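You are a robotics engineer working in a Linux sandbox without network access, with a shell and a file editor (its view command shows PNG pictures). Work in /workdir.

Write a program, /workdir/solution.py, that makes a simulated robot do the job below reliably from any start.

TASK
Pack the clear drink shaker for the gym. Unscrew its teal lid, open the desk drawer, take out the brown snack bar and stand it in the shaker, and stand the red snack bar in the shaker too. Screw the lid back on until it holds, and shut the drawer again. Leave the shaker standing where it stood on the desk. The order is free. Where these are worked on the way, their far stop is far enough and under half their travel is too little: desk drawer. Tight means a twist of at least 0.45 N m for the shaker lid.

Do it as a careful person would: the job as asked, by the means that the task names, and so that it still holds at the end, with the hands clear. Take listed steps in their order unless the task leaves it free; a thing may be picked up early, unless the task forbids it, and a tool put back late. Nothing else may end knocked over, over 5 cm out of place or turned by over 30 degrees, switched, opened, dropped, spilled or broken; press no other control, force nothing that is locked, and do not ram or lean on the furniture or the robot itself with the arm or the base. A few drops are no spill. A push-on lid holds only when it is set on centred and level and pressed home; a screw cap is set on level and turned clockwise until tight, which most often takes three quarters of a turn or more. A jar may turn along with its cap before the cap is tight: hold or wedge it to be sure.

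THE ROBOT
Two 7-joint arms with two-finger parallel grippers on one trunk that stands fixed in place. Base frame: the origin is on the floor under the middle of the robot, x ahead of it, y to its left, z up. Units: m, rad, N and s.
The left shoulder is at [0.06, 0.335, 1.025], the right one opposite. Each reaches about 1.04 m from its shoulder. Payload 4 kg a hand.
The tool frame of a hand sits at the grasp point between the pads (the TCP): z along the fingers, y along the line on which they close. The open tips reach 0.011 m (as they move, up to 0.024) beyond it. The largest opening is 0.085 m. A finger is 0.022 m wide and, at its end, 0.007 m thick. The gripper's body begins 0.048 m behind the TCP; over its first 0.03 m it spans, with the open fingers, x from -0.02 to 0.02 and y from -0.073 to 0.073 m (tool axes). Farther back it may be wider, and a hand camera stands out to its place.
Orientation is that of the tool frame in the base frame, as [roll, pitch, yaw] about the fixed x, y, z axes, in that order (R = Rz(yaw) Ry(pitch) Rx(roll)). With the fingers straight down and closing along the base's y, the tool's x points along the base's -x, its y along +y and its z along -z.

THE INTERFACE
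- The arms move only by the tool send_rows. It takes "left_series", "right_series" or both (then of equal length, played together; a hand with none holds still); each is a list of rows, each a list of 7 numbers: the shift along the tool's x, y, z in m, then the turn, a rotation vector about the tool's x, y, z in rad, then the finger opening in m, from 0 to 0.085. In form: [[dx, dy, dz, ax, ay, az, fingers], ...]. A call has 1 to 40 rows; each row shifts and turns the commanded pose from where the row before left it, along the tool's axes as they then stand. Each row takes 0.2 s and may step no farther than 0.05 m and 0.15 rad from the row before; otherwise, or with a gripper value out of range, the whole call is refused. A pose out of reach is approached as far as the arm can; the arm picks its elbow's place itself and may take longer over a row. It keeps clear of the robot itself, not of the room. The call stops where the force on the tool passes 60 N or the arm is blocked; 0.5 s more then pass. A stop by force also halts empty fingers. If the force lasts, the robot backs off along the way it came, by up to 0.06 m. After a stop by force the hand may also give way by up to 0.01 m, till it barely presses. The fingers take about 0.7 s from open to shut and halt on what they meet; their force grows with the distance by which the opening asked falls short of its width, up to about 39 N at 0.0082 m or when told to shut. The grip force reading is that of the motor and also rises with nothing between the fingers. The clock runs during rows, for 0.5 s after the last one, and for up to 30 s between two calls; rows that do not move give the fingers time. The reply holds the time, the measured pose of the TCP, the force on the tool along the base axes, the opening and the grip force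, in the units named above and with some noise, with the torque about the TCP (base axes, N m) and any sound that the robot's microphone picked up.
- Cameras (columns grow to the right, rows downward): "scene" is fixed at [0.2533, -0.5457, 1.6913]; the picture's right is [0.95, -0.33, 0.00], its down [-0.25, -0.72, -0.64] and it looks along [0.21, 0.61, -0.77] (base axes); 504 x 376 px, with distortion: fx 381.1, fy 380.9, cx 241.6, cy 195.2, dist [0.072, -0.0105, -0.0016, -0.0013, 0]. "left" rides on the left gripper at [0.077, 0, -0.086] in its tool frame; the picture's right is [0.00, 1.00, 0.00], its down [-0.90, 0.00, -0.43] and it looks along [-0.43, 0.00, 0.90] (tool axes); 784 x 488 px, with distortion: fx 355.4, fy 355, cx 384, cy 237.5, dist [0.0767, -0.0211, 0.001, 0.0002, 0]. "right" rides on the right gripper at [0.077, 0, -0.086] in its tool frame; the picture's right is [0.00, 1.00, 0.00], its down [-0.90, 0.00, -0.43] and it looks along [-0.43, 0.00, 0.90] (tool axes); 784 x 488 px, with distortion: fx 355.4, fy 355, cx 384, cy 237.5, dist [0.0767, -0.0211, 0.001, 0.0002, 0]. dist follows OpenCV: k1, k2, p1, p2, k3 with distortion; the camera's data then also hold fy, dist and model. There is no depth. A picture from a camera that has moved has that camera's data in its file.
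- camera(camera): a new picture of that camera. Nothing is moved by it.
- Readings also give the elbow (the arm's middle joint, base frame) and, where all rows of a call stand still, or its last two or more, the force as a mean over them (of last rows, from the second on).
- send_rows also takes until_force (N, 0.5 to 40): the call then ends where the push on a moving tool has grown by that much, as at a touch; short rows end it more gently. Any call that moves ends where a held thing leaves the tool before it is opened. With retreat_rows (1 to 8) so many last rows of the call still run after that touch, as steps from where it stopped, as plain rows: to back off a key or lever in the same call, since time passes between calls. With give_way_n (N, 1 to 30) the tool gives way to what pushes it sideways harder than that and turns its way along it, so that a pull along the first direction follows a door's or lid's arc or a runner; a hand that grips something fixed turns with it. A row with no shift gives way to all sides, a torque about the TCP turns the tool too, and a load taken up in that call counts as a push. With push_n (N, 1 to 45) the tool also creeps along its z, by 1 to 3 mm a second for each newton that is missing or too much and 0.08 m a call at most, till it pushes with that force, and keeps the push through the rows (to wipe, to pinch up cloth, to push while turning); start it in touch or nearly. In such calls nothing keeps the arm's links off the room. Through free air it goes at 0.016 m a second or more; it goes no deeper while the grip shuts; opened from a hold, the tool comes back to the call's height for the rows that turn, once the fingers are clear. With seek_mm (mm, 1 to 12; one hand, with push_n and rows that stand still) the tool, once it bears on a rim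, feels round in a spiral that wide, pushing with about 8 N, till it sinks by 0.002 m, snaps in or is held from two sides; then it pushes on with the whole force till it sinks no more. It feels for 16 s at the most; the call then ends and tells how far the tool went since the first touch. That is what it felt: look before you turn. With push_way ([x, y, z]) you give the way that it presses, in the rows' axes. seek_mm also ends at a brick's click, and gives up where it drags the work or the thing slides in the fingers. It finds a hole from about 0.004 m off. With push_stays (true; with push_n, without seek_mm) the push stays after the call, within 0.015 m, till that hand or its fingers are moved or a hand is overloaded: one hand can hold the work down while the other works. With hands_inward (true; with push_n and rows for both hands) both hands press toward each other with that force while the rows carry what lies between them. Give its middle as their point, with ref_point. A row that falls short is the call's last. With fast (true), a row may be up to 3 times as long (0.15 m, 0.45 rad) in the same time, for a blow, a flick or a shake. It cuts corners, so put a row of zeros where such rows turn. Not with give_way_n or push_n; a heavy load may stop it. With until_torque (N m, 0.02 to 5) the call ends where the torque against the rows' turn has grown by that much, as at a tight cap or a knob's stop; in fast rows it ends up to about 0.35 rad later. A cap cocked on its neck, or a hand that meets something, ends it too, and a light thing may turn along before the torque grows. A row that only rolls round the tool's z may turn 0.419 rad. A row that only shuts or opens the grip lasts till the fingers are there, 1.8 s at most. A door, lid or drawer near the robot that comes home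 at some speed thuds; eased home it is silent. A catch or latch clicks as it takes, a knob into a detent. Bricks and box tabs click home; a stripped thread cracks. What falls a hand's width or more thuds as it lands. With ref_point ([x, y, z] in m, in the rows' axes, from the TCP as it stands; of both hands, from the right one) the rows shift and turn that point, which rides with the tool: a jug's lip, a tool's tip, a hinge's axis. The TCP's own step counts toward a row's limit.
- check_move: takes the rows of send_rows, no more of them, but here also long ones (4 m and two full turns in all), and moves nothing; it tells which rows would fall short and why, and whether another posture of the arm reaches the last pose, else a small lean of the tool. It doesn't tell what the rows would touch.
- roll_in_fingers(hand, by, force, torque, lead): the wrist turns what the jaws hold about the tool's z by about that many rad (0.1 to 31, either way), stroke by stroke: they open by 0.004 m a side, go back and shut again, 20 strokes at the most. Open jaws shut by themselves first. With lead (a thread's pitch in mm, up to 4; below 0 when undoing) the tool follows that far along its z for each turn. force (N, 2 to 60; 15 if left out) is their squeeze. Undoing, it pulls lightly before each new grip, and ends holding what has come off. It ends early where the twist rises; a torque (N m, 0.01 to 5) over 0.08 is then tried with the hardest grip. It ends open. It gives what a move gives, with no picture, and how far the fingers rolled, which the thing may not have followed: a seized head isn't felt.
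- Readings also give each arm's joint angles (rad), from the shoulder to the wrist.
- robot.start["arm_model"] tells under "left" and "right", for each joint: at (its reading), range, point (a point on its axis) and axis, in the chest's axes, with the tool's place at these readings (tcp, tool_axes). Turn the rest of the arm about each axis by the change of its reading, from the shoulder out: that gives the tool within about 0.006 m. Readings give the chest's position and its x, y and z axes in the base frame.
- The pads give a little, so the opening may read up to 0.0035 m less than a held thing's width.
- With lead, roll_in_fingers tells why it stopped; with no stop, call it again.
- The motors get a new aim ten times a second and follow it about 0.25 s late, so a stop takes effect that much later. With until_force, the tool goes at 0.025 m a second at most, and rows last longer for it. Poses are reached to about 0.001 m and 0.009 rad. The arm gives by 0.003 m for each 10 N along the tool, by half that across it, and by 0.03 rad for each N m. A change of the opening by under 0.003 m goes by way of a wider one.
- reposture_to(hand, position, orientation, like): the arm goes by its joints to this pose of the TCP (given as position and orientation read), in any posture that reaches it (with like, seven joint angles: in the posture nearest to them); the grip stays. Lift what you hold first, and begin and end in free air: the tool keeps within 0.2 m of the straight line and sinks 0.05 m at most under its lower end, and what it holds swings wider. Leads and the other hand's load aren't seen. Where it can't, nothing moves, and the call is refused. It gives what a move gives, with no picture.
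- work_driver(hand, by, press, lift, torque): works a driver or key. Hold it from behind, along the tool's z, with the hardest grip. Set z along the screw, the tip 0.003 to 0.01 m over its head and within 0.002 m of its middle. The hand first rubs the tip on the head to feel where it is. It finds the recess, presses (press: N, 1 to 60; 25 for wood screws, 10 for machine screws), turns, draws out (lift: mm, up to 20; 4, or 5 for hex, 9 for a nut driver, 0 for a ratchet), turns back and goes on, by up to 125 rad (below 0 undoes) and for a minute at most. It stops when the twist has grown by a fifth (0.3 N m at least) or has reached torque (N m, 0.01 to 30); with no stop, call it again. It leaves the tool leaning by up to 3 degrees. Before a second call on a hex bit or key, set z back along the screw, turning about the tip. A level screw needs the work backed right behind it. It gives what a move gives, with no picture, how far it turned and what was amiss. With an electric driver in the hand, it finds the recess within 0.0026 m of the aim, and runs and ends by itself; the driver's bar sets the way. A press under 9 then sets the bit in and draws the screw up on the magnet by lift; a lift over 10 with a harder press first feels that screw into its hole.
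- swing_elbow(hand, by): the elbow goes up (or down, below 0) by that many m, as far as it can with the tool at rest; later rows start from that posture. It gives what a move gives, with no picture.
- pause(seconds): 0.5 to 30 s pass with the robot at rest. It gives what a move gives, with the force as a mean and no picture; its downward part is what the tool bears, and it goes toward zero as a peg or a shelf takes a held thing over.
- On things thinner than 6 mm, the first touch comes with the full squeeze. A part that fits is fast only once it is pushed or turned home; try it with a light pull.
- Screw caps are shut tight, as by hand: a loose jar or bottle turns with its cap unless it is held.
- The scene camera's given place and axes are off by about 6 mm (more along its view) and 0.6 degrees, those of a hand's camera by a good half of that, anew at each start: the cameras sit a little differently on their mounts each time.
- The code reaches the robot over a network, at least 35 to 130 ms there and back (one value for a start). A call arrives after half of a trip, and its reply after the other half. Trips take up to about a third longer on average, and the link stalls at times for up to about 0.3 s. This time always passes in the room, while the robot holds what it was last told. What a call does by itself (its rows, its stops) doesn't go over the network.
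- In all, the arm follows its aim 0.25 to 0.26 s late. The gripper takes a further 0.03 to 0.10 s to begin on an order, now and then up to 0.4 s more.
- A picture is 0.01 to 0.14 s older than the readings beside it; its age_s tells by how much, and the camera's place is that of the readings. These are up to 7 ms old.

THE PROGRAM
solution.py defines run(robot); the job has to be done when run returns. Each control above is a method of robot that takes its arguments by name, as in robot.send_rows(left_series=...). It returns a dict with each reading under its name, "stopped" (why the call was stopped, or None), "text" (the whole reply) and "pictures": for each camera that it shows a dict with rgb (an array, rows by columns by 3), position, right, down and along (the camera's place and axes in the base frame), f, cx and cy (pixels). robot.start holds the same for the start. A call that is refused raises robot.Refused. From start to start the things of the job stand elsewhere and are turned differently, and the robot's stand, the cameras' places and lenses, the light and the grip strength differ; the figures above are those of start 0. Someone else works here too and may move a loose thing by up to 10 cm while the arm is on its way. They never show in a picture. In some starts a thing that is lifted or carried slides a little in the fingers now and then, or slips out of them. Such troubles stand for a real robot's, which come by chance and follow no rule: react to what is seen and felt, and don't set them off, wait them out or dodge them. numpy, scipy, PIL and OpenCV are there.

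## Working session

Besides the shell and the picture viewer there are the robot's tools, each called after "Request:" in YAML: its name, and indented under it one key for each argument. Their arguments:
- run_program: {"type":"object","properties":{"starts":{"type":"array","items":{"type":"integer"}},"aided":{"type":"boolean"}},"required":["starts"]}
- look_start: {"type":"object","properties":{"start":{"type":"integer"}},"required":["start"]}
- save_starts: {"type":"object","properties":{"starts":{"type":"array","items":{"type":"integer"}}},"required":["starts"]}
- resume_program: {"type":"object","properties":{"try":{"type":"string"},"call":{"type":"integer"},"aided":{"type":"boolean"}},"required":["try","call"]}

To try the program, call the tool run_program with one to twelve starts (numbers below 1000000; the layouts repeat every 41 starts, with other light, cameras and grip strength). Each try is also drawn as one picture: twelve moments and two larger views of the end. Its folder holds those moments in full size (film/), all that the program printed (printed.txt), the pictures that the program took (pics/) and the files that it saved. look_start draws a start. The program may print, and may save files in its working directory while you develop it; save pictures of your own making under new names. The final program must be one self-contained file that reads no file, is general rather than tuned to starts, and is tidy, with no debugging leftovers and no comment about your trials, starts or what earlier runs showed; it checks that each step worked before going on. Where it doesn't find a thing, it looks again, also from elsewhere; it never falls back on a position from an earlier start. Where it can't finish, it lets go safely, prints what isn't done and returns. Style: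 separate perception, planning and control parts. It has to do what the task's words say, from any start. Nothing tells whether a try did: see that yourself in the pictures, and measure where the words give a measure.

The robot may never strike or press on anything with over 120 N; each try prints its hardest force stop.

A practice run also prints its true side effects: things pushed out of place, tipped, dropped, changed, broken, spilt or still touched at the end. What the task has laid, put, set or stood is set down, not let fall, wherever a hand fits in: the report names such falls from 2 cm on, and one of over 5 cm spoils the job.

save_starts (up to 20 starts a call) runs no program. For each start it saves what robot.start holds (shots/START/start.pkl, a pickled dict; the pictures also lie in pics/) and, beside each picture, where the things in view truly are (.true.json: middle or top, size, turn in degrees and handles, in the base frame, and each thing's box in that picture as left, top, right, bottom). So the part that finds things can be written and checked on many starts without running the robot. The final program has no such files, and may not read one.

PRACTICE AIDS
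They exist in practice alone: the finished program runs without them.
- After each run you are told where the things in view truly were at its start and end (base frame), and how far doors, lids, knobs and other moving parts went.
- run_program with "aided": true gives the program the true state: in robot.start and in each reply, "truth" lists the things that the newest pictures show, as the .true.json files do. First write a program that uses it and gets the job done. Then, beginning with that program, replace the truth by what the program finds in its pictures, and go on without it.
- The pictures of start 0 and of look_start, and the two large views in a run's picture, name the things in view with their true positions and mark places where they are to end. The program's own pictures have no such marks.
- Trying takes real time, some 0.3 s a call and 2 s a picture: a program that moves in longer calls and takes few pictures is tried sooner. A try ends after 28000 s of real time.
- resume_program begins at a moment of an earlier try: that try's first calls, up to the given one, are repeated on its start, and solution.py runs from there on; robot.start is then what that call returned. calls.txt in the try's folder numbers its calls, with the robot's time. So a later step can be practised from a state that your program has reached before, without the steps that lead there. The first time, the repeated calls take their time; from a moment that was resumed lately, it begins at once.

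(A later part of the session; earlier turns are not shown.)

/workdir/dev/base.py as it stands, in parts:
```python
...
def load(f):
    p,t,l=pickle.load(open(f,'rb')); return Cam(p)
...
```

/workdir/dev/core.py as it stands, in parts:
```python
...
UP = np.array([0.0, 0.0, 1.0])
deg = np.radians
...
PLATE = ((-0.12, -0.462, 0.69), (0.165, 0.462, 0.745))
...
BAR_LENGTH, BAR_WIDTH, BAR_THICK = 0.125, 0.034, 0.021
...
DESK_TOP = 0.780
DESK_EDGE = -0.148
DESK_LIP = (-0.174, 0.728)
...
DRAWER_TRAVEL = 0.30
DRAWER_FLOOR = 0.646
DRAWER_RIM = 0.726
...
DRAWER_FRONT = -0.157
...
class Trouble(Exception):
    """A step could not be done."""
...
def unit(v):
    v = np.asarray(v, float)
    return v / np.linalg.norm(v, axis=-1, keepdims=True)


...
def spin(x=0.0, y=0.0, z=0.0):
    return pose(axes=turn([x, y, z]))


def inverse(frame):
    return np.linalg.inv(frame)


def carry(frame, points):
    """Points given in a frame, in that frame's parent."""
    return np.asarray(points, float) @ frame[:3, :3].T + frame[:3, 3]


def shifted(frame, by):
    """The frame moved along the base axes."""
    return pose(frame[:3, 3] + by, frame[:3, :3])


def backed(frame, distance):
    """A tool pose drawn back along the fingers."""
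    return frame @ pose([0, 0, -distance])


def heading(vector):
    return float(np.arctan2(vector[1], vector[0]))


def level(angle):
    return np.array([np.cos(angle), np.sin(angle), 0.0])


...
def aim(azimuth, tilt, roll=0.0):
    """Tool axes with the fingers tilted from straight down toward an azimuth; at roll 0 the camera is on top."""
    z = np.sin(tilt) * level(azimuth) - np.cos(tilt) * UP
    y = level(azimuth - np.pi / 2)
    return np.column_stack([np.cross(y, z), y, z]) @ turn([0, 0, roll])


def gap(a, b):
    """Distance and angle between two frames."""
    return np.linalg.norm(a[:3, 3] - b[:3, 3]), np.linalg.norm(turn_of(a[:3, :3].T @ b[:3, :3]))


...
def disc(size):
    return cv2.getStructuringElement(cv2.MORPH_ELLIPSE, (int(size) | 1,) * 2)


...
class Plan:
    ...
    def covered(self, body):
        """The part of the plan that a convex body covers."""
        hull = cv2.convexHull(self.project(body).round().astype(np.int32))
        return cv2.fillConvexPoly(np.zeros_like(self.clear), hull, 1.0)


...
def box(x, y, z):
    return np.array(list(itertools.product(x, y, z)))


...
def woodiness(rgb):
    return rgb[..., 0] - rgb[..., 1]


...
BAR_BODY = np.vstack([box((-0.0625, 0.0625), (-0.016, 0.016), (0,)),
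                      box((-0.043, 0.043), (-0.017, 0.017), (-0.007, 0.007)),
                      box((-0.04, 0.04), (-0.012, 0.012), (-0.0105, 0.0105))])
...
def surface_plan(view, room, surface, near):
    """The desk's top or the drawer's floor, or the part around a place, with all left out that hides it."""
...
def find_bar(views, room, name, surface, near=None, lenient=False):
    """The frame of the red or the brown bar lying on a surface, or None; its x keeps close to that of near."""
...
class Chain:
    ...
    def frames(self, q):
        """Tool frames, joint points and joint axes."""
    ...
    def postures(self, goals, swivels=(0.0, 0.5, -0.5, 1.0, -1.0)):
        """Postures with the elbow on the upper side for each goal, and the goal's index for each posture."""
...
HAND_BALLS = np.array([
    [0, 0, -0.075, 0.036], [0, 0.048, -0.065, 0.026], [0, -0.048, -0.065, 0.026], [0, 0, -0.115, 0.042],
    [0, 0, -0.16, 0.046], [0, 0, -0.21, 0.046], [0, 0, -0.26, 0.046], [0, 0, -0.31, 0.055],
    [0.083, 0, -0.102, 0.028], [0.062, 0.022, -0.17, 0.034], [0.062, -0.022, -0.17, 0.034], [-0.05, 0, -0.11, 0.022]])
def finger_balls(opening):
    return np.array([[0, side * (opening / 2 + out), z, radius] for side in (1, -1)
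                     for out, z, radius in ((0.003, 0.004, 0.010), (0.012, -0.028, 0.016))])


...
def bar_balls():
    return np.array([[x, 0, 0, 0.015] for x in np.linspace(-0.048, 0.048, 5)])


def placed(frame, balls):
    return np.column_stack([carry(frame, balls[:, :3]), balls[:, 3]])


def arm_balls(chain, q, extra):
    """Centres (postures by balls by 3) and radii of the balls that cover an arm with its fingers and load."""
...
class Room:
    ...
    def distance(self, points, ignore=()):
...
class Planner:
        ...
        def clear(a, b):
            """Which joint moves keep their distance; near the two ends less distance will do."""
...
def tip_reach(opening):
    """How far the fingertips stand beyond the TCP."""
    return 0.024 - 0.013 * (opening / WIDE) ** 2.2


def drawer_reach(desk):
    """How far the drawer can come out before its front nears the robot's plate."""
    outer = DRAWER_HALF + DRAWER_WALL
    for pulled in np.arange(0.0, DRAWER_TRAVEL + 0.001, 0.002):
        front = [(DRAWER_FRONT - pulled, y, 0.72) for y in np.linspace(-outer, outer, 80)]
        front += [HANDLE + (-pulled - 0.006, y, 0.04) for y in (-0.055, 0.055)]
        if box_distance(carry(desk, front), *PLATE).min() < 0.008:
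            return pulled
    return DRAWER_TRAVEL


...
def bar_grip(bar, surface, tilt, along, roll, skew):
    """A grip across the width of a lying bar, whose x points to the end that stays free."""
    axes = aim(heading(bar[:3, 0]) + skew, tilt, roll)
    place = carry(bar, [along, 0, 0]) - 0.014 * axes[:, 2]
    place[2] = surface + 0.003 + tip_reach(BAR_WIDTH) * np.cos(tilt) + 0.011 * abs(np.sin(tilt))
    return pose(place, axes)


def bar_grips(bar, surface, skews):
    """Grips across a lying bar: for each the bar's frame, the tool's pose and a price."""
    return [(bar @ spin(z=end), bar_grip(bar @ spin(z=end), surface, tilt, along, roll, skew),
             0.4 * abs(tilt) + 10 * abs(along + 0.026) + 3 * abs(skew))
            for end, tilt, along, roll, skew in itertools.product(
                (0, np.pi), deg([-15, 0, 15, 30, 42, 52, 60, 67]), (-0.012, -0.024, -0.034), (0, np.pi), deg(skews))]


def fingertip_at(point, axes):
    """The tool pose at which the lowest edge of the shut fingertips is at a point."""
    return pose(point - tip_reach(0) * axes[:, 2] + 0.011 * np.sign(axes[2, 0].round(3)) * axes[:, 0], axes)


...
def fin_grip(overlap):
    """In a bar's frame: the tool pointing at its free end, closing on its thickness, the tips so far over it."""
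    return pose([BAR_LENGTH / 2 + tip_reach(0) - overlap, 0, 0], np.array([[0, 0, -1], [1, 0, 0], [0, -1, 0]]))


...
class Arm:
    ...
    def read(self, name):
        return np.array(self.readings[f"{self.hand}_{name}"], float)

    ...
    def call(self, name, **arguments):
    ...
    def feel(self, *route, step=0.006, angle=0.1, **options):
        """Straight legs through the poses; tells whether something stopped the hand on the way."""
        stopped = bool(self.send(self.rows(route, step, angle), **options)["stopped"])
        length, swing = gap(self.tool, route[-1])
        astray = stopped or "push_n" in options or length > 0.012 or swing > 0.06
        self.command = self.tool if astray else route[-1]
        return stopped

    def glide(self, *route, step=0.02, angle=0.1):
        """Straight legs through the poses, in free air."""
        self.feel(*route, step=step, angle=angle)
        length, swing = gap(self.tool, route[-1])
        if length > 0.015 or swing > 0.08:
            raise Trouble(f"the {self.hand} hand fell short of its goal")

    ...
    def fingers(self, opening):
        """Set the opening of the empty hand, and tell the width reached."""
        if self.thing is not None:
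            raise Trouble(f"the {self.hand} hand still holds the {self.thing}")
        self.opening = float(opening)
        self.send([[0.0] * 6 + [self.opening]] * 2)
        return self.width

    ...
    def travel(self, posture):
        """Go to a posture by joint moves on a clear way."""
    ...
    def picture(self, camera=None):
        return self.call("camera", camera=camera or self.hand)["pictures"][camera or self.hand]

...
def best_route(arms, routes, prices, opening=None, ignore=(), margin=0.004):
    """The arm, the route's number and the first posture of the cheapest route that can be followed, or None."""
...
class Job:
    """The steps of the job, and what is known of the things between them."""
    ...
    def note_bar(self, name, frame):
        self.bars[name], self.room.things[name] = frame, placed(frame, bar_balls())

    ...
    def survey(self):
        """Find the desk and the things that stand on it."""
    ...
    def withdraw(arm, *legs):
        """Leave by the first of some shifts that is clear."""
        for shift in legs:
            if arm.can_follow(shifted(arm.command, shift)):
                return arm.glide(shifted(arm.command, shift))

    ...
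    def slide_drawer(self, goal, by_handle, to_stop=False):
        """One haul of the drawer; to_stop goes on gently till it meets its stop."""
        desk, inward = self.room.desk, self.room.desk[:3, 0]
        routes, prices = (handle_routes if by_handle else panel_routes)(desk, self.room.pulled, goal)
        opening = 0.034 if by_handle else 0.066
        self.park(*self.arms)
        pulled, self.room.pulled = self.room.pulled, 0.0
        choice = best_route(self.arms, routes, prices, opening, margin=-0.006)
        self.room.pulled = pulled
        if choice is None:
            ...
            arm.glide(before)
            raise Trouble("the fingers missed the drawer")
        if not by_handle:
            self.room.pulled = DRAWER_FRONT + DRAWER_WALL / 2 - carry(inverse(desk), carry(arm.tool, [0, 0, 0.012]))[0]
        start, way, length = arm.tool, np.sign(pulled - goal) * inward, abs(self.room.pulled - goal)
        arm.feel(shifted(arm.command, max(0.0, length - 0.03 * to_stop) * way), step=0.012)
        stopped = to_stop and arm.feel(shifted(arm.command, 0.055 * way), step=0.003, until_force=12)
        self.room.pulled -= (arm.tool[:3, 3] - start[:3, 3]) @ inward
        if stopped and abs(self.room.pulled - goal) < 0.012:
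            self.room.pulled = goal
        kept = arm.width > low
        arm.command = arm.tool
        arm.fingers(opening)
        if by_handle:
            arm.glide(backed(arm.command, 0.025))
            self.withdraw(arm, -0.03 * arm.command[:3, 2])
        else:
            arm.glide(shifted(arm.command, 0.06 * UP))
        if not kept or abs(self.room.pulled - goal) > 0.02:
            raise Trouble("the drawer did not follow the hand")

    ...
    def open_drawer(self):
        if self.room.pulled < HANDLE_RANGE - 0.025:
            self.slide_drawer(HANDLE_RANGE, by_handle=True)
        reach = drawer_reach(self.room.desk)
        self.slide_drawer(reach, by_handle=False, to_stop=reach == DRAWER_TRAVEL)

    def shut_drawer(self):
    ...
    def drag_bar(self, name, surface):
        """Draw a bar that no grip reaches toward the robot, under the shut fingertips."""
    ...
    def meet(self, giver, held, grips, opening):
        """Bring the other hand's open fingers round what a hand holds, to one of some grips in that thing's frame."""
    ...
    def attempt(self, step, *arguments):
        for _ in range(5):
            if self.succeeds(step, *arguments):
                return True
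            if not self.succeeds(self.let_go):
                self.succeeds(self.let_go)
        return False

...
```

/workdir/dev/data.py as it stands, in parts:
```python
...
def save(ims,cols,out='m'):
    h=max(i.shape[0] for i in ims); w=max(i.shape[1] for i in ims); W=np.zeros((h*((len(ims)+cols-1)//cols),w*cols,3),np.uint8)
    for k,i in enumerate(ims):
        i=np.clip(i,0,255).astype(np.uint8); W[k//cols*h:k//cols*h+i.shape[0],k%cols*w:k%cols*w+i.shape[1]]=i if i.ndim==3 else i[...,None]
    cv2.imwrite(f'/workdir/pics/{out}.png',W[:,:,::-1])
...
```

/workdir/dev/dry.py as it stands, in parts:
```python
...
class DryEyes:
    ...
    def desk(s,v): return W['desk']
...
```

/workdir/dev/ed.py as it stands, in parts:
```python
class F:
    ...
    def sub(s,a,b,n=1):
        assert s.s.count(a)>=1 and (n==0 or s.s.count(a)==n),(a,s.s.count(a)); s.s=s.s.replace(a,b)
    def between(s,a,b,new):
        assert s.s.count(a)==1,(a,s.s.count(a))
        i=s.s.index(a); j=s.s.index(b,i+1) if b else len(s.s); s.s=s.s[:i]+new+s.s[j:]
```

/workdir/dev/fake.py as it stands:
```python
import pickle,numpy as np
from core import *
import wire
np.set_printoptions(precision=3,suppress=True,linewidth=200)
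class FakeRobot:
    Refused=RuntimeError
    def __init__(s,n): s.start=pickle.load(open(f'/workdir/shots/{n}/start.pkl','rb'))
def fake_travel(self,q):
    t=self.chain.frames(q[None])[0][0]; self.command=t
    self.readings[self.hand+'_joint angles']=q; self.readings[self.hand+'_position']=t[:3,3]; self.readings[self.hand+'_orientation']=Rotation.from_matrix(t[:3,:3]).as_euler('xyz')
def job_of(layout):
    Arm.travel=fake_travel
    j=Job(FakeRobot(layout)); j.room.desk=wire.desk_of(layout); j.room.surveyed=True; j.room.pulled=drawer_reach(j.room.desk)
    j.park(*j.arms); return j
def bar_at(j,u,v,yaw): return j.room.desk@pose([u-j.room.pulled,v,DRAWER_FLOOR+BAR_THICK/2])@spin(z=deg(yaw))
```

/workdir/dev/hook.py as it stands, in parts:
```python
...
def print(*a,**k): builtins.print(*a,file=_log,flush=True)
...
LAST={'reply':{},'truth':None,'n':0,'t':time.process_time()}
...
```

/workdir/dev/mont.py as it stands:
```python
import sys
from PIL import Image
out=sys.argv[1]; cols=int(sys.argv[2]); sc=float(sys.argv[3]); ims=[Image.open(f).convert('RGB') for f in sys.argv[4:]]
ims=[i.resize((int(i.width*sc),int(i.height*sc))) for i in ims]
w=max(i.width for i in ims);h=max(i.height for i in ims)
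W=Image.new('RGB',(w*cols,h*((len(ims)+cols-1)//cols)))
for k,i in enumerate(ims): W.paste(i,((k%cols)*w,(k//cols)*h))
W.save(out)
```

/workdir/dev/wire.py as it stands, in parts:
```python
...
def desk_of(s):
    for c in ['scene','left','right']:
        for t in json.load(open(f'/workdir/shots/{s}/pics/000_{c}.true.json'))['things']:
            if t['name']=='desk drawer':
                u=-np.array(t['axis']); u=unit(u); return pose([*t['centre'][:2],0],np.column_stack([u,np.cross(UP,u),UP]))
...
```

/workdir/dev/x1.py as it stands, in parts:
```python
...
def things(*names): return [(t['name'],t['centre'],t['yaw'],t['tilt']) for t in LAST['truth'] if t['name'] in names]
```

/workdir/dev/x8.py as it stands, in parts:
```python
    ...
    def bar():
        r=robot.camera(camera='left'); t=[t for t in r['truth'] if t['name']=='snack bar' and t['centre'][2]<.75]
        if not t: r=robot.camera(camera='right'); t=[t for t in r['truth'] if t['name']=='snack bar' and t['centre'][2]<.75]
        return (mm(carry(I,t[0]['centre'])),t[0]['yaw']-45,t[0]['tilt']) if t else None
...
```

```bash
cd /workdir && cp -r src src_bak3 && cd dev && cat ed.py && cat > p30.py <<'EOF'
from ed import F
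b=F('b_see'); c=F('c_plan'); d=F('d_ctrl'); e=F('e_job')
b.sub('''def bar_in_fingers(''','''def find_clutter(views, room, bar):
    """Points on the things other than the bar that lie in the drawer."""
    points = []
    for view in views:
        plan = surface_plan(view, room, DRAWER_FLOOR, None)
        wood = woodiness(plan.rgb)
        if plan.clear.any():
            other = plan.clear * (wood < 0.3 * np.percentile(wood[plan.clear > 0], 70))
            other *= 1 - cv2.dilate(plan.covered(carry(bar, BAR_BODY)), disc(0.02 / plan.pitch))
            points.append(carry(plan.frame, plan.spots[::4, ::4][cv2.blur(other, (4, 4))[::4, ::4] > 0.6]))
    return np.vstack([np.empty((0, 3)), *points])


def bar_in_fingers(''')
c.sub('''    [0, 0, -0.075, 0.036], [0, 0.048, -0.065, 0.026], [0, -0.048, -0.065, 0.026], [0, 0, -0.115, 0.042],
    [0, 0, -0.16, 0.046], [0, 0, -0.21, 0.046], [0, 0, -0.26, 0.046], [0, 0, -0.31, 0.055],
''','''    [0, 0.016, -0.07, 0.026], [0, -0.016, -0.07, 0.026], [0, 0.048, -0.065, 0.026], [0, -0.048, -0.065, 0.026],
    [0, 0, -0.115, 0.042], [0, 0, -0.16, 0.046], [0, 0, -0.21, 0.046], [0, 0, -0.26, 0.046], [0, 0, -0.31, 0.055],
''')
c.sub('''        self.decoys = []
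''','''        self.decoys = []
        self.clutter = np.empty((0, 3))
''')
c.sub('''        return np.min(found, axis=0)

''','''        return np.min(found, axis=0)

    def crowding(self, points):
        """From 0 to 1: how near the nearest of some points comes to the small things in the drawer."""
        apart = np.linalg.norm(np.reshape(points, (-1, 1, 3)) - self.clutter, axis=2).min(initial=1.0)
        return max(0.0, 1 - apart / 0.018)

''')
c.sub('''# A joint move cannot end with the fingers pointing up by more than this.''','''# Joint moves keep the fingers from pointing up by more than this.''')
c.between('def bar_grips(','def fingertip_at(','''def bar_grips(room, bar, surface, skews, opening):
    """Grips across a lying bar: for each the bar's frame, the tool's pose and a price."""
    grips = []
    tips = box((-0.011, 0.011), (-opening / 2 - 0.004, opening / 2 + 0.004), (tip_reach(opening),))
    for end, tilt, along, roll, skew in itertools.product(
            (0, np.pi), deg([-15, 0, 15, 30, 42, 52, 60, 67]), (-0.012, -0.024, -0.034), (0, np.pi), deg(skews)):
        grip = bar_grip(bar @ spin(z=end), surface, tilt, along, roll, skew)
        price = 0.4 * abs(tilt) + 10 * abs(along + 0.026) + 3 * abs(skew) + 5 * room.crowding(carry(grip, tips))
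        grips.append((bar @ spin(z=end), grip, price))
    return grips


''')
c.between('def drag_routes(','def fin_grip(','''def drag_shifts(room, name, bar):
    """Shifts that bring a lying bar toward the desk's front or the drawer's open middle, the best first."""
    place = carry(inverse(room.desk), bar[:3, 3])
    in_drawer = place[2] < DRAWER_RIM
    goal = ((DRAWER_FRONT - room.pulled + DESK_LIP[0]) / 2, -0.1) if in_drawer else (DESK_EDGE + 0.1, 0.0)
    outline = carry(bar, box(np.linspace(-0.06, 0.06, 9), (-0.015, 0.015), (0,)))
    options = []
    for half, angle, length in itertools.product((0, np.pi), deg([0, 25, -25, 60, -60, 90]), (0.03, 0.055)):
        shift = length * level(heading(bar[:3, 0]) + half + angle)
        before, after = (np.linalg.norm((goal - p[:2]) * (1, 0.5)) for p in (place, place + shift @ room.desk[:3, :3]))
        swept = outline + np.array([0.5, 0.85, 1.2])[:, None, None] * shift
        if after < before - 0.003 and room.distance(swept[-1], (name,)).min() > 0.004:
            options.append((after + 0.06 * room.crowding(swept), shift))
    return [shift for _, shift in sorted(options, key=lambda option: option[0])]


def drag_routes(desk, bar, shift):
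    """Ways to set the shut fingertips on a bar and draw it along, with their prices.

    They bear on the bar's far shoulder, since a bar drawn sideways by its middle rolls.
    """
    routes, prices = [], []
    for along, slant, tilt, roll in itertools.product(
            (-0.036, 0.0, 0.036), deg([0, 25, -25, 50, -50]), deg([3, 25, 45, 55, 62, 67, 71]), (0, np.pi)):
        point = carry(bar, [along, -0.014 * unit(shift) @ bar[:3, 1], 0]) + BAR_THICK / 2 * UP
        touch = fingertip_at(point, aim(heading(desk[:3, 0]) + slant, tilt, roll))
        above, end = shifted(touch, 0.005 * UP), shifted(touch, shift)
        routes.append([backed(above, 0.1), above, touch, end, shifted(backed(end, 0.05), 0.005 * UP)])
        prices.append(0.3 * abs(tilt - 0.6) + 0.3 * abs(slant) - 5 * along * unit(shift) @ bar[:3, 0])
    return routes, prices


''')
c.sub("- tip_reach(0) * axes[:, 2] + 0.011 * np.sign(axes[2, 0].round(3)) * axes[:, 0], axes)","- tip_reach(0) * axes[:, 2] + 0.011 * np.sign(axes[2, 0].round(3)) * axes[:, 0], axes)")
d.between('''        for goal in way:
            start = self.joints''','''    def picture(''','''        for goal in way:
            start = self.joints
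            count = int(np.ceil(np.abs(goal - start).max() / (0.9 if self.thing is None else 0.6)))
            for share in np.linspace(0, 1, count + 1)[1:]:
                self.reposture(start + share * (goal - start))

    def reposture(self, posture, halvings=3):
        """One joint move; where the robot refuses it, two of half the length."""
        tool = self.chain.frames(posture[None])[0][0]
        try:
            reply = self.call("reposture_to", hand=self.hand, position=tool[:3, 3].tolist(), like=posture.tolist(),
                              orientation=Rotation.from_matrix(tool[:3, :3]).as_euler("xyz").tolist())
        except Declined:
            if not halvings:
                raise
            self.reposture((self.joints + posture) / 2, halvings - 1)
            return self.reposture(posture, halvings - 1)
        astray = reply["stopped"] or gap(self.tool, tool)[0] > 0.02
        self.command = self.tool if astray else tool
        if astray:
            raise Trouble(f"the {self.hand} arm was stopped on its way")

''')
e.sub("grips = bar_grips(bar, surface, skews)","grips = bar_grips(self.room, bar, surface, skews, opening)")
e.sub("self.drag_bar(name, surface)","self.drag_bar(name)")
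e.between('    def drag_bar(','        arm, number, posture = choice\n        before, above','''    def drag_bar(self, name):
        """Draw a bar that no grip reaches to a better place, under the shut fingertips."""
        for shift in drag_shifts(self.room, name, self.bars[name])[:8]:
            routes, prices = drag_routes(self.room.desk, self.bars[name], shift)
            choice = best_route(self.arms, routes, prices, 0.0, (name,), -0.003)
            if choice:
                break
        else:
            raise Trouble(f"no hand reaches the {name}")
''')
e.sub('''        before, above, touch, end, after = routes[number]''','''        before, above, touch = routes[number][:3]''')
e.sub('''        arm.glide(before, backed(above, 0.03))
        if not arm.feel(above, until_force=4):
            arm.feel(shifted(touch, -0.008 * UP), step=0.003, until_force=3)
            arm.feel(shifted(arm.command, end[:3, 3] - touch[:3, 3]), step=0.004, push_n=5,
                     push_way=(arm.command[:3, :3].T @ -UP).tolist())
            arm.glide(shifted(arm.command, 0.006 * UP))
''','''        arm.glide(before)
        if not arm.feel(above, until_force=4):
            arm.feel(shifted(touch, -0.008 * UP), step=0.003, until_force=3)
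            arm.feel(shifted(arm.command, shift), step=0.004, push_n=4, push_way=(touch[:3, :3].T @ -UP).tolist())
            arm.feel(shifted(above, shift), until_force=6)
''')
e.sub('''                if found is not None:
                    return self.note_bar(name, found)
        for views, surface in seen:
            found = find_bar(views, self.room, name, surface, lenient=True)
            if found is not None:
                return self.note_bar(name, found)
''','''                if found is not None:
                    return self.note_bar(name, found, views)
        for views, surface in seen:
            found = find_bar(views, self.room, name, surface, lenient=True)
            if found is not None:
                return self.note_bar(name, found, views)
''')
e.sub('''    def note_bar(self, name, frame):
        self.bars[name], self.room.things[name] = frame, placed(frame, bar_balls())
''','''    def note_bar(self, name, frame, views=()):
        self.bars[name], self.room.things[name] = frame, placed(frame, bar_balls())
        if views and frame[2, 3] < DRAWER_RIM:
            self.room.clutter = find_clutter(views, self.room, frame)
''')
for f in (b,c,d,e): f.save()
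EOF
python p30.py && cd .. && ./build
```

```text
class F:
    def __init__(s,p): s.p='/workdir/'+p; s.s=open(s.p).read()
    def __enter__(s): return s
    def __exit__(s,e,*a):
        if e is None: open(s.p,'w').write(s.s)
    def sub(s,a,b,n=1):
        assert s.s.count(a)>=1 and (n==0 or s.s.count(a)==n),(a,s.s.count(a)); s.s=s.s.replace(a,b)
    def between(s,a,b,new):
        assert s.s.count(a)==1,(a,s.s.count(a))
        i=s.s.index(a); j=s.s.index(b,i+1) if b else len(s.s); s.s=s.s[:i]+new+s.s[j:]Traceback (most recent call last):
  File "/workdir/dev/p30.py", line 2, in <module>
    b=F('b_see'); c=F('c_plan'); d=F('d_ctrl'); e=F('e_job')
  File "/workdir/dev/ed.py", line 2, in __init__
    def __init__(s,p): s.p='/workdir/'+p; s.s=open(s.p).read()
                                              ~~~~^^^^^
FileNotFoundError: [Errno 2] No such file or directory: '/workdir/b_see'
```

```bash
cd /workdir/dev && cat >> ed.py <<'EOF'

    def save(s): open(s.p,'w').write(s.s)
def files(): return [F('src/%s.py'%n) for n in ('a_head','b_see','c_plan','d_ctrl','e_job')]
EOF
sed -i "s/^from ed import F$/from ed import */; s/^b=F('b_see').*/a,b,c,d,e=files()/" p30.py && python p30.py && cd .. && ./build && cd dev && cat > tcover.py <<'EOF'
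from fake import *
import sys,time
def chain(j,bar,name='brown bar'):
    out=[]
    for k in range(5):
        j.note_bar(name,bar); surface=DRAWER_FLOOR if bar[2,3]<.75 else DESK_TOP
        for skews,opening in (((0,),0.058),((18,-18,34,-34),0.08)):
            grips=bar_grips(j.room,bar,surface,skews,opening)
            routes=[[backed(g,0.13 if bar[2,3]<.75 else .08),backed(g,0.06),g] for _,g,_ in grips]
            ch=best_route(j.arms,routes,[p for *_,p in grips],opening,(name,),0.003)
            if ch: return out+['grip%d %s %.1f'%(len(skews),ch[0].hand[0],grips[ch[1]][2])]
        for i,s in enumerate(drag_shifts(j.room,name,bar)[:8]):
            r,p=drag_routes(j.room.desk,bar,s); ch=best_route(j.arms,r,p,0.0,(name,),-0.003)
            if ch: break
        else: return out+['FAIL']
        out.append('drag#%d%s t%.0f'%(i,(1000*s@j.room.desk[:3,:2]).round().astype(int),np.degrees(np.arccos(-r[ch[1]][2][2,2])))); bar=shifted(bar,s)
    return out+['FAIL5']
def pen(j,u): return carry(j.room.desk,[(u-j.room.pulled+t*.985,-.139+t*.174,.6565) for t in np.linspace(-.07,.07,20)])
def book(j): return carry(j.room.desk,[(u-j.room.pulled,v,.6565) for u in np.linspace(-.095,.115,20) for v in (.066,.1,.14,.18,.216)])
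if sys.argv[1]=='known':
  for L,b,pu in ((30,(.155,-.052,81),.026),(30,(.2,-.098,83),.026),(16,(.148,-.039,68),.026),(10,(.129,-.188,-126),-.02),(33,(-.1,-.133,-80),.095),(20,(.069,-.134,90),-.046),(12,(.145,-.037,-90),.026),(2,(-.085,-.074,-101),.08),(3,(-.091,-.149,75),.08),(1,(.166,-.056,37),.02)):
    j=job_of(L); j.room.pulled={10:.2216,20:.2436}.get(L,.3); j.room.clutter=np.vstack([pen(j,pu),book(j)]); t=time.time()
    print(L,b,chain(j,bar_at(j,*b)),'%.0f s'%(time.time()-t),flush=True)
else:
  rng=np.random.default_rng(int(sys.argv[1]))
  for n in range(int(sys.argv[2])):
    L=rng.integers(40); j=job_of(L); j.room.pulled={10:.2216,20:.2436}.get(L,.3); j.room.clutter=book(j)
    while True:
        b=(round(rng.uniform(-.115,.21),3),round(rng.uniform(-.28,.04),3),rng.integers(180)); B=bar_at(j,*b)
        P=carry(inverse(j.room.desk)@B,BAR_BODY); u=P[:,0]+j.room.pulled
        if u.min()>-.129 and u.max()<.23 and P[:,1].min()>-.297 and P[:,1].max()<.06 and (abs(b[0]-.03)>.09 or b[1]<-.22): break
    t=time.time(); print(L,b[0],b[1],b[2],chain(j,B),'%.0f s'%(time.time()-t),flush=True)
EOF
(python tcover.py 1 16 > /tmp/c1.txt 2>&1 &) ; python tcover.py known; cat /tmp/c1.txt
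```

```text
30 (0.155, -0.052, 81) ['drag#0[-54   9] t62', 'grip4 r 2.2'] 6 s
30 (0.2, -0.098, 83) ['FAIL'] 11 s
16 (0.148, -0.039, 68) ['grip4 r 2.3'] 2 s
10 (0.129, -0.188, -126) ['FAIL'] 11 s
33 (-0.1, -0.133, -80) ['drag#0[54 10] t3', 'grip1 r 0.1'] 11 s
20 (0.069, -0.134, 90) ['drag#0[-13  27] t45', 'drag#0[-55   0] t45', 'grip4 l 1.4'] 14 s
12 (0.145, -0.037, -90) ['drag#0[-55   0] t62', 'grip4 r 2.2'] 11 s
2 (-0.085, -0.074, -101) ['grip4 l 1.3'] 7 s
3 (-0.091, -0.149, 75) ['grip4 l 1.3'] 6 s
1 (0.166, -0.056, 37) ['grip4 r 1.4'] 2 s
18 0.154 -0.149 76 ['drag#0[-53  13] t62', 'grip4 r 2.1'] 7 s
25 -0.077 -0.08 82 ['grip4 l 1.3'] 7 s
31 0.158 -0.117 121 ['grip4 r 2.3'] 3 s
20 0.176 -0.145 103 ['FAIL'] 10 s
23 0.154 0.003 165 ['grip1 l 0.4'] 1 s
2 0.153 -0.227 11 ['grip4 r 1.4'] 3 s
5 0.121 -0.071 68 ['grip4 r 1.5'] 3 s
6 0.167 -0.078 77 ['drag#0[-53 -16] t62', 'grip4 r 2.2'] 8 s
3 -0.073 -0.16 125 ['grip1 r 0.1'] 1 s
2 0.005 -0.245 7 ['grip4 r 1.9'] 5 s
8 0.137 -0.027 126 ['grip4 l 1.4'] 3 s
30 0.158 -0.155 41 ['grip4 r 1.4'] 1 s
39 0.191 -0.216 71 ['FAIL'] 11 s
1 0.131 -0.165 177 ['grip1 r 0.2'] 1 s
34 0.201 -0.189 88 ['FAIL'] 10 s
```

```bash
cd /workdir/dev && cat > e24.py <<'EOF'
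from fake import *
for L,b in ((30,(.2,-.098,83)),(10,(.129,-.188,-126))):
    j=job_of(L); j.room.pulled={10:.2216}.get(L,.3); bar=bar_at(j,*b); res=[]
    opts=list(itertools.product((-.04,0,.04),range(-70,71,10),range(56,82,2),(0,20,-20,45,-45,180)))
    T=np.array([fingertip_at(carry(bar,[a,0,0])+.0105*UP,aim(heading(j.room.desk[:3,0])+deg(s),deg(t),deg(r))) for a,s,t,r in opts])
    for arm in j.arms:
        q,idx=arm.chain.postures(T); c,r=arm_balls(arm.chain,q,finger_balls(0)); d=j.room.distance(c)-r
        for k in np.argsort(-d.min(1))[:400]: res.append((d[k].min(),arm.hand,opts[idx[k]],np.argsort(d[k])[:3],np.sort(d[k])[:3]))
    seen=set(); print(L)
    for x in sorted(res,key=lambda x:-x[0]):
        if x[1:3] not in seen and len(seen)<8: seen.add(x[1:3]); print('  ',x[1],x[2],x[3],x[4])
print(np.vstack([HAND_BALLS,finger_balls(0)]).tolist())
EOF
python e24.py
```

```text
30
   right (-0.04, 0, 72, 0) [8 3 2] [-0.  0.  0.]
   left (0, -30, 74, 0) [12  1  4] [-0.002 -0.001 -0.001]
   right (0, -30, 74, 0) [12  1  4] [-0.002 -0.001 -0.001]
   left (0, 0, 72, 0) [3 2 0] [-0.002 -0.002 -0.001]
   right (0, 0, 72, 0) [2 3 0] [-0.002 -0.002 -0.001]
   left (-0.04, -10, 72, 0) [3 1 8] [-0.003 -0.001 -0.   ]
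   right (-0.04, -10, 72, 0) [3 1 8] [-0.003 -0.001 -0.   ]
   right (-0.04, 10, 72, 0) [2 0 8] [-0.003 -0.001 -0.   ]
10
   right (0.04, -30, 70, -20) [0 1 9] [-0.002 -0.001 -0.   ]
   left (0.04, -30, 70, -20) [0 1 9] [-0.002 -0.001 -0.   ]
   right (0.04, 0, 66, 0) [3 2 6] [-0.002 -0.002  0.   ]
   right (0.04, -20, 66, -20) [0 2 1] [-0.004 -0.004 -0.003]
   left (0.04, -20, 66, -20) [0 2 1] [-0.004 -0.004 -0.003]
   right (0.04, -30, 68, -20) [0 1 9] [-0.005 -0.004 -0.002]
   left (0.04, -30, 68, -20) [0 1 9] [-0.005 -0.004 -0.002]
   right (0.04, 0, 64, 0) [3 2 1] [-0.005 -0.005 -0.002]
[[0.0, 0.016, -0.07, 0.026], [0.0, -0.016, -0.07, 0.026], [0.0, 0.048, -0.065, 0.026], [0.0, -0.048, -0.065, 0.026], [0.0, 0.0, -0.115, 0.042], [0.0, 0.0, -0.16, 0.046], [0.0, 0.0, -0.21, 0.046], [0.0, 0.0, -0.26, 0.046], [0.0, 0.0, -0.31, 0.055], [0.083, 0.0, -0.102, 0.028], [0.062, 0.022, -0.17, 0.034], [0.062, -0.022, -0.17, 0.034], [-0.05, 0.0, -0.11, 0.022], [0.0, 0.003, 0.004, 0.01], [0.0, 0.012, -0.028, 0.016], [0.0, -0.003, 0.004, 0.01], [0.0, -0.012, -0.028, 0.016]]
```

```bash
cd /workdir/dev && cat > p31.py <<'EOF'
from ed import *
a,b,c,d,e=files()
c.between('def drag_routes(','def fin_grip(','''def drag_routes(desk, bar, shift):
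    """Ways to set the shut fingertips on a bar and draw it along, with their prices.

    They bear on the bar's far shoulder, since a bar drawn sideways by its middle rolls. A flat hand steepens as it
    comes out from under the desk, to clear the drawer's front.
    """
    routes, prices = [], []
    for along, slant, tilt, roll in itertools.product(
            (-0.038, 0.0, 0.038), deg([0, 25, -25, 50, -50]), deg([3, 25, 45, 55, 62, 66, 69, 72]), (0, np.pi)):
        point = carry(bar, [along, -0.014 * unit(shift) @ bar[:3, 1], 0]) + BAR_THICK / 2 * UP
        azimuth, steeper = heading(desk[:3, 0]) + slant, 2.5 * (tilt > deg(60)) * max(0.0, -shift @ desk[:3, 0])
        touch = fingertip_at(point, aim(azimuth, tilt, roll))
        end = fingertip_at(point + shift, aim(azimuth, tilt - steeper, roll))
        above, after = shifted(touch, 0.004 * UP), shifted(end, 0.004 * UP)
        routes.append([backed(above, 0.1), above, end, after, backed(after, 0.05)])
        prices.append(0.3 * abs(tilt - 0.6) + 0.3 * abs(slant) - 5 * along * unit(shift) @ bar[:3, 0])
    return routes, prices


''')
e.between('    def drag_bar(','    def meet(','''    def drag_bar(self, name):
        """Draw a bar that no grip reaches to a better place, under the shut fingertips."""
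        shifts = drag_shifts(self.room, name, self.bars[name])[:8]
        for margin, shift in itertools.product((-0.002, -0.007), shifts):
            routes, prices = drag_routes(self.room.desk, self.bars[name], shift)
            choice = best_route(self.arms, routes, prices, 0.0, (name,), margin)
            if choice:
                break
        else:
            raise Trouble(f"no hand reaches the {name}")
        arm, number, posture = choice
        before, above, end, after, _ = routes[number]
        arm.fingers(0)
        arm.travel(posture)
        arm.glide(before)
        if not arm.feel(above, until_force=4):
            arm.feel(shifted(above, -0.012 * UP), step=0.003, until_force=3)
            arm.feel(shifted(end, (arm.command[2, 3] - above[2, 3] + 0.004) * UP), step=0.004, push_n=4,
                     push_way=(end[:3, :3].T @ -UP).tolist())
            arm.feel(after, until_force=6)
        arm.glide(backed(arm.command, 0.05))
        self.withdraw(arm, -0.05 * arm.command[:3, 2])

''')
c.save(); e.save()
EOF
python p31.py && cd .. && ./build && cd dev && python - <<'EOF'
s=open('tcover.py').read()
s=s.replace("for i,s in enumerate(drag_shifts(j.room,name,bar)[:8]):","for m,(i,s) in itertools.product((-.002,-.007),enumerate(drag_shifts(j.room,name,bar)[:8])):").replace("(name,),-0.003)","(name,),m)").replace("'drag#%d%s t%.0f'%(i,","'drag%d#%d%s t%.0f'%(m*1000,i,").replace("r[ch[1]][2][2,2]","r[ch[1]][1][2,2]")
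s=s.replace("(16,(.148,-.039,68),.026),","").replace(",(12,(.145,-.037,-90),.026),(2,(-.085,-.074,-101),.08),(3,(-.091,-.149,75),.08),(1,(.166,-.056,37),.02)",",(20,(.176,-.145,103),-.046),(39,(.191,-.216,71),0),(34,(.201,-.189,88),0)")
open('tcover.py','w').write(s)
EOF
python tcover.py known
```

```text
30 (0.155, -0.052, 81) ['drag-2#0[-54   9] t66', 'grip4 r 2.2'] 7 s
30 (0.2, -0.098, 83) ['drag-7#4[-29 -47] t72', 'drag-2#0[-30   4] t69', 'drag-2#0[-16 -25] t62', 'drag-2#0[-55   7] t62', 'grip4 r 1.9'] 32 s
10 (0.129, -0.188, -126) ['FAIL'] 26 s
33 (-0.1, -0.133, -80) ['drag-2#0[54 10] t3', 'grip1 r 0.1'] 12 s
20 (0.069, -0.134, 90) ['drag-2#0[-13  27] t45', 'drag-2#0[-55   0] t45', 'grip4 l 1.4'] 16 s
20 (0.176, -0.145, 103) ['FAIL'] 23 s
39 (0.191, -0.216, 71) ['drag-7#0[-52  18] t72', 'drag-2#0[-54 -10] t66', 'drag-2#0[-54 -10] t45', 'grip1 r 0.0'] 28 s
34 (0.201, -0.189, 88) ['FAIL'] 26 s
```

```bash
cd /workdir/dev && cat > e25.py <<'EOF'
from fake import *
import sys
for L,b in ((10,(.129,-.188,-126)),(34,(.201,-.189,88))):
  j=job_of(L); j.room.pulled={10:.2216}.get(L,.3); bar=bar_at(j,*b); j.note_bar('b',bar)
  opts=list(itertools.product((-38,0,38),[0,25,-25,50,-50],[3,25,45,55,62,66,69,72],(0,1)))
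  for s in drag_shifts(j.room,'b',bar)[:5]:
    R=np.array(drag_routes(j.room.desk,bar,s)[0]); arm=j.arms[1]; best=np.full((len(R),5),-1.); who=np.zeros((len(R),5),int)
    for leg in range(5):
        q,idx=arm.chain.postures(R[:,leg]); c,r=arm_balls(arm.chain,q,finger_balls(0)); d=j.room.distance(c,('b',))-r
        for k in np.argsort(d.min(1)): best[idx[k],leg]=d[k].min(); who[idx[k],leg]=d[k].argmin()
    k=best.min(1).argmax(); print(L,(1000*s@j.room.desk[:3,:2]).round(),opts[k],best[k],who[k])
EOF
python e25.py
```

```text
10 [-55.   6.] (38, 0, 69, 0) [-0.006 -0.008 -0.007 -0.003 -0.008] [12  2  5  5 12]
10 [-44.  32.] (38, -25, 72, 0) [-0.003 -0.008  0.001 -0.001  0.006] [5 1 3 3 5]
10 [-48. -27.] (38, -25, 72, 0) [-0.003 -0.007  0.002  0.002  0.002] [5 1 5 5 4]
10 [-30.   3.] (38, 0, 69, 0) [-0.006 -0.008  0.003  0.003  0.003] [12  2  2  2  2]
10 [-22.  50.] (38, 0, 69, 0) [-0.006 -0.008  0.001  0.005  0.005] [12  2  6  6  5]
34 [-55.   2.] (-38, 0, 72, 0) [-0.001 -0.009  0.     0.     0.   ] [2 1 2 2 2]
34 [-47.  29.] (-38, 0, 72, 0) [-0.001 -0.009  0.014  0.01   0.017] [ 2  1 16 16 13]
34 [-49. -26.] (38, 0, 72, 0) [ 0.013 -0.009  0.013  0.009  0.016] [ 6  1  2 16 13]
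34 [-30.   1.] (-38, 0, 72, 0) [-0.001 -0.009 -0.    -0.002 -0.   ] [2 1 2 2 2]
34 [-25.  16.] (-38, 0, 72, 0) [-0.001 -0.009 -0.    -0.003  0.011] [ 2  1  2  2 15]
```

```bash
cd /workdir/dev && cat > p32.py <<'EOF'
from ed import *
a,b,c,d,e=files()
c.sub("routes.append([backed(above, 0.1), above, end, after, backed(after, 0.05)])","routes.append([shifted(backed(above, 0.1), 0.008 * UP), above, end, after, backed(after, 0.05)])")
e.sub("(-0.002, -0.007), shifts","(-0.002, -0.01), shifts")
e.sub('''        reach = drawer_reach(self.room.desk)
        self.slide_drawer(reach, by_handle=False, to_stop=reach == DRAWER_TRAVEL)
''','''        self.slide_drawer(drawer_reach(self.room.desk), by_handle=False, to_stop=True)
''')
e.sub('''        if stopped and abs(self.room.pulled - goal) < 0.012:
            self.room.pulled = goal
        kept = arm.width > low
        arm.command = arm.tool
''','''        kept, arm.command = arm.width > low, arm.tool
        if stopped and 0 < goal < DRAWER_TRAVEL:
            arm.glide(shifted(arm.command, 0.003 * inward))
            self.room.pulled -= 0.003
        elif stopped and abs(self.room.pulled - goal) < 0.012:
            self.room.pulled = goal
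''')
e.sub("if not kept or abs(self.room.pulled - goal) > 0.02:","if not kept or abs(self.room.pulled - goal) > 0.03:")
e.sub('''"""One haul of the drawer; to_stop goes on gently till it meets its stop."""''','''"""One haul of the drawer; to_stop goes on gently till it meets its stop, and eases off the robot's plate."""''')
c.sub('''"""How far the drawer can come out before its front nears the robot's plate."""''','''"""How far the drawer can come out before its front meets the robot's plate."""''')
c.sub("*PLATE).min() < 0.008:","*PLATE).min() < 0.002:")
c.save(); e.save()
EOF
python p32.py && cd .. && cat > dev/x10.py <<'EOF'

def run(robot):
    j=Job(robot); LAST['job']=j; j.survey(); j.open_drawer(); print('pulled',j.room.pulled)
    j.attempt(j.take_bar,'brown bar')
EOF
./build x10 && cd dev && sed -i 's/(-.002,-.007)/(-.002,-.01)/' tcover.py && python tcover.py known | sed -n '2,3p;6,8p'
```

```text
30 (0.2, -0.098, 83) ['drag-10#0[-55   7] t72', 'drag-2#0[-17  52] t66', 'drag-2#0[-55   7] t62', 'grip4 r 2.0'] 30 s
10 (0.129, -0.188, -126) ['drag-10#0[-55   6] t69', 'drag-2#2[-32 -44] t62', 'drag-2#0[-55   6] t25', 'grip1 r 0.0'] 34 s
20 (0.176, -0.145, 103) ['FAIL'] 25 s
39 (0.191, -0.216, 71) ['drag-10#0[-52  18] t72', 'drag-2#0[-54 -10] t66', 'drag-2#0[-54 -10] t45', 'grip1 r 0.0'] 29 s
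34 (0.201, -0.189, 88) ['drag-10#0[-55   2] t72', 'drag-2#0[-49 -26] t66', 'grip4 l 2.2'] 24 s
```

Request:
run_program:
  starts: [10,20,30,33]
  aided: true

```text
start 10: the program ran to its end; ended at 259 s after 110 calls; force stops 0; side effects: desk pen was pushed out of place; snack bar is still touched; picture: runs/033_start10/film.png
truly, at the start (base frame, m): drink shaker middle [0.694, 0.39, 0.864], turned -121.0 degrees; desk drawer middle [0.662, 0.25, 0.661], slid to 0.0 (shut 0.0, open 0.3); snack bar middle [0.841, 0.192, 0.79], turned -15.0 degrees
truly, at the end (base frame, m): drink shaker middle [0.694, 0.39, 0.864], turned -121.0 degrees; desk drawer middle [0.503, 0.092, 0.661], slid to 0.2236 (shut 0.0, open 0.3); snack bar middle [0.676, -0.018, 0.7], turned -115.0 degrees; snack bar middle [0.841, 0.192, 0.79], turned -15.0 degrees; pen middle [0.611, -0.035, 0.65], turned 53.0 degrees; notebook middle [0.408, 0.195, 0.652], turned 135.0 degrees; shaker lid middle [0.694, 0.39, 0.941], turned -121.0 degrees
truly, parts that move: desk drawer slides from 0 (shut) to 300 (open) mm: 0 at the start, 0 to 223.8 on the way, 223.6 at the end; laptop lid turns from 0 (shut) to 125 (open) degrees: -0 at the start, -0 to -0 on the way, -0 at the end

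start 20: the program ran to its end; ended at 227 s after 101 calls; force stops 0; side effects: desk pen was pushed out of place; snack bar is still touched; picture: runs/033_start20/film.png
truly, at the start (base frame, m): drink shaker middle [0.506, 0.764, 0.864], turned 84.0 degrees; desk drawer middle [0.591, 0.603, 0.661], slid to 0.0 (shut 0.0, open 0.3); snack bar middle [0.7, 0.697, 0.79], turned 133.0 degrees
truly, at the end (base frame, m): drink shaker middle [0.506, 0.764, 0.864], turned 84.0 degrees; desk drawer middle [0.417, 0.43, 0.661], slid to 0.2456 (shut 0.0, open 0.3); snack bar middle [0.504, 0.342, 0.845], turned 88.0 degrees; snack bar middle [0.7, 0.697, 0.79], turned 133.0 degrees; pen middle [0.513, 0.293, 0.651], turned 89.0 degrees; notebook middle [0.321, 0.533, 0.652], turned 135.0 degrees
truly, parts that move: desk drawer slides from 0 (shut) to 300 (open) mm: 0 at the start, 0 to 245.6 on the way, 245.6 at the end

start 30: the program ran to its end; ended at 168 s after 77 calls; force stops 0; side effects: snack bar is still touched; picture: runs/033_start30/film.png
truly, at the start (base frame, m): drink shaker middle [0.86, 0.235, 0.864], turned -152.0 degrees; desk drawer middle [0.803, 0.25, 0.661], slid to 0.0 (shut 0.0, open 0.3); snack bar middle [0.856, 0.414, 0.79], turned 144.0 degrees
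truly, at the end (base frame, m): drink shaker middle [0.86, 0.235, 0.864], turned -152.0 degrees; desk drawer middle [0.591, 0.038, 0.661], slid to 0.3 (shut 0.0, open 0.3); snack bar middle [0.682, 0.062, 0.818], turned 104.0 degrees; snack bar middle [0.856, 0.414, 0.79], turned 144.0 degrees; pen middle [0.708, -0.042, 0.651], turned 55.0 degrees; shaker lid middle [0.86, 0.235, 0.941], turned -152.0 degrees; notebook middle [0.495, 0.141, 0.652], turned 135.0 degrees
truly, parts that move: desk drawer slides from 0 (shut) to 300 (open) mm: 0 at the start, 0 to 300 on the way, 300 at the end

start 33: the program ran to its end; ended at 196 s after 87 calls; force stops 0; side effects: snack bar is still touched; picture: runs/033_start33/film.png
truly, at the start (base frame, m): drink shaker middle [0.986, 0.243, 0.864], turned -141.0 degrees; desk drawer middle [0.895, 0.059, 0.661], slid to 0.0 (shut 0.0, open 0.3); snack bar middle [0.922, -0.11, 0.79], turned 158.0 degrees
truly, at the end (base frame, m): drink shaker middle [0.986, 0.243, 0.864], turned -141.0 degrees; desk drawer middle [0.595, 0.059, 0.661], slid to 0.3 (shut 0.0, open 0.3); snack bar middle [0.55, -0.069, 0.843], turned -78.0 degrees; snack bar middle [0.922, -0.11, 0.79], turned 158.0 degrees; pen middle [0.69, -0.08, 0.651], turned 10.0 degrees; notebook middle [0.6, 0.2, 0.652], turned 90.0 degrees
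truly, parts that move: desk drawer slides from 0 (shut) to 300 (open) mm: 0 at the start, 0 to 300 on the way, 300 at the end
```

```bash
cd /workdir/dev && cat > e26.py <<'EOF'
from fake import *
import glob,sys
for run in sys.argv[1:]:
    L=int(run.split('start')[1])%41; D=wire.desk_of(L); last=None; print(run)
    for f in sorted(glob.glob(f'../runs/{run}/v*.pkl')):
        p=pickle.load(open(f,'rb')); y=np.degrees(heading(D[:3,0]))
        s=[(t['name'][:5],*(1000*carry(inverse(D),t['centre'])[:2]).round().astype(int).tolist(),int(t['yaw']-y)) for t in p['truth'] or [] if t['name'] in('snack bar','pen') and t['centre'][2]<.7]
        if s and s!=last: print('  ',f.split('/')[-1][:-4],s,round(p['pulled'],3)); last=s
EOF
python e26.py 033_start10 033_start20; grep -E 'drag_bar|take_bar|pulled|Trouble' ../runs/033_start10/log.txt | cut -c1-150
```

```text
033_start10
   v041_right_drawer_views-view_from [('snack', -95, -188, -125), ('pen', -239, -163, 10)] 0.22
   v054_left_desk_views-overview [('snack', -95, -188, -125)] 0.22
   v058_left_desk_views-view_from [('snack', -95, -188, -125), ('pen', -239, -163, 10)] 0.22
   v064_left_desk_views-view_from [('snack', -95, -188, -125)] 0.22
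   v073_right_desk_views-view_from [('pen', -239, -163, 10)] 0.22
   v094_right_drawer_views-view_from [('snack', -149, -182, -126), ('pen', -239, -163, 10)] 0.22
033_start20
   v060_left_drawer_views-view_from [('snack', -177, -134, 90), ('pen', -291, -139, 10)] 0.242
   v081_left_drawer_views-view_from [('snack', -210, -121, 41), ('pen', -293, -136, 18)] 0.242
pulled 0.21968816100356242
== take_bar brown bar call 37 t 79.0
41   see find_bar take_bar/locate_bar None [1.72 1.25] 
44   see find_bar take_bar/locate_bar None [1.82 1.46] 
47   see find_bar take_bar/locate_bar None [1.46 1.3 ] 
50   see find_bar take_bar/locate_bar None [1.66 1.56] 
55   see find_bar take_bar/locate_bar None [1.68 1.66] 
58   see find_bar take_bar/locate_bar None [2.08 0.96] 
64   see find_bar take_bar/locate_bar None [1.32 1.12] 
73   see find_bar take_bar/locate_bar None [2.23 1.71] 
78   see find_bar take_bar/locate_bar None [1.29 1.17] 
78   see find_bar take_bar/locate_bar (-120.9 144.2 -133.5) -65 deg ERR [1.82 1.72] 
   cpu 18 s take_bar/drag_bar
79 r take_bar/drag_bar (419.9 -479.7 1179.9) F [-0.5 -0.2  0. ] Mz 0.01 w 0.1 
86 r take_bar/drag_bar (718.6 36.6 684.1) F [ 0.1 -0.1  1.2] Mz -0.01 w 0.1 row 5 (right): F
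94   see find_bar take_bar/locate_bar (-0.6 3.4 0.5) -4 deg [2.61 1.37] 
103   see find_bar take_bar/close_in (-0.6 3.7 0.5) -0 deg [2.52 1.43] 
105   see find_bar take_bar/close_in (-1.5 3.8 0.5) 0 deg [2.52 1.46] 
108 r take_bar (678.6 -8.2 671.0) F [-1.  -0.4  1. ] Mz -0.02 w 33.0 
109    held r brown bar (8.4 -0.3 11.2) tilt 1 take_bar/lift_bar F [-0.1 -0.4 -0.5] [ 0.5 -1.1  0.2]
```

```bash
cd /workdir && grep -E 'drag_bar|take_bar|pulled|Trouble' runs/033_start20/log.txt | cut -c1-150; ls runs/033_start20/v0[6-9]*png;  python dev/mont.py pics/m.png 2 0.8 $(ls runs/033_start20/v0[6-9]*.png | head -4)
```

```text
pulled 0.24216042934649193
== take_bar brown bar call 53 t 118.1
60   see find_bar take_bar/locate_bar (0.5 1.4 0.5) -0 deg [2.89 1.26] 
66 l take_bar/drag_bar (419.8 479.7 1180.1) F [0.5 0.2 0.3] Mz 0.02 w 0.0 
81   see find_bar take_bar/locate_bar (-0.8 2.9 0.5) -1 deg [2.73 1.23] 
90   see find_bar take_bar/close_in (-0.0 2.6 0.5) 1 deg [2.9  2.03] 
92   see find_bar take_bar/close_in (1.1 2.5 0.5) 2 deg [2.88 1.94] 
95 l take_bar (524.5 342.4 673.6) F [ 0.2 -0.9 -0.5] Mz -0.02 w 33.2 
96    held l brown bar (-1.0 -0.2 -4.3) tilt 32 take_bar/lift_bar F [ 0.2 -0.4 -0.6] [ 0.5  0.3 -0.2]
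runs/033_start20/v060_left_drawer_views-view_from.png
runs/033_start20/v081_left_drawer_views-view_from.png
runs/033_start20/v090_left_take_bar-close_in.png
runs/033_start20/v092_left_take_bar-close_in.png
```

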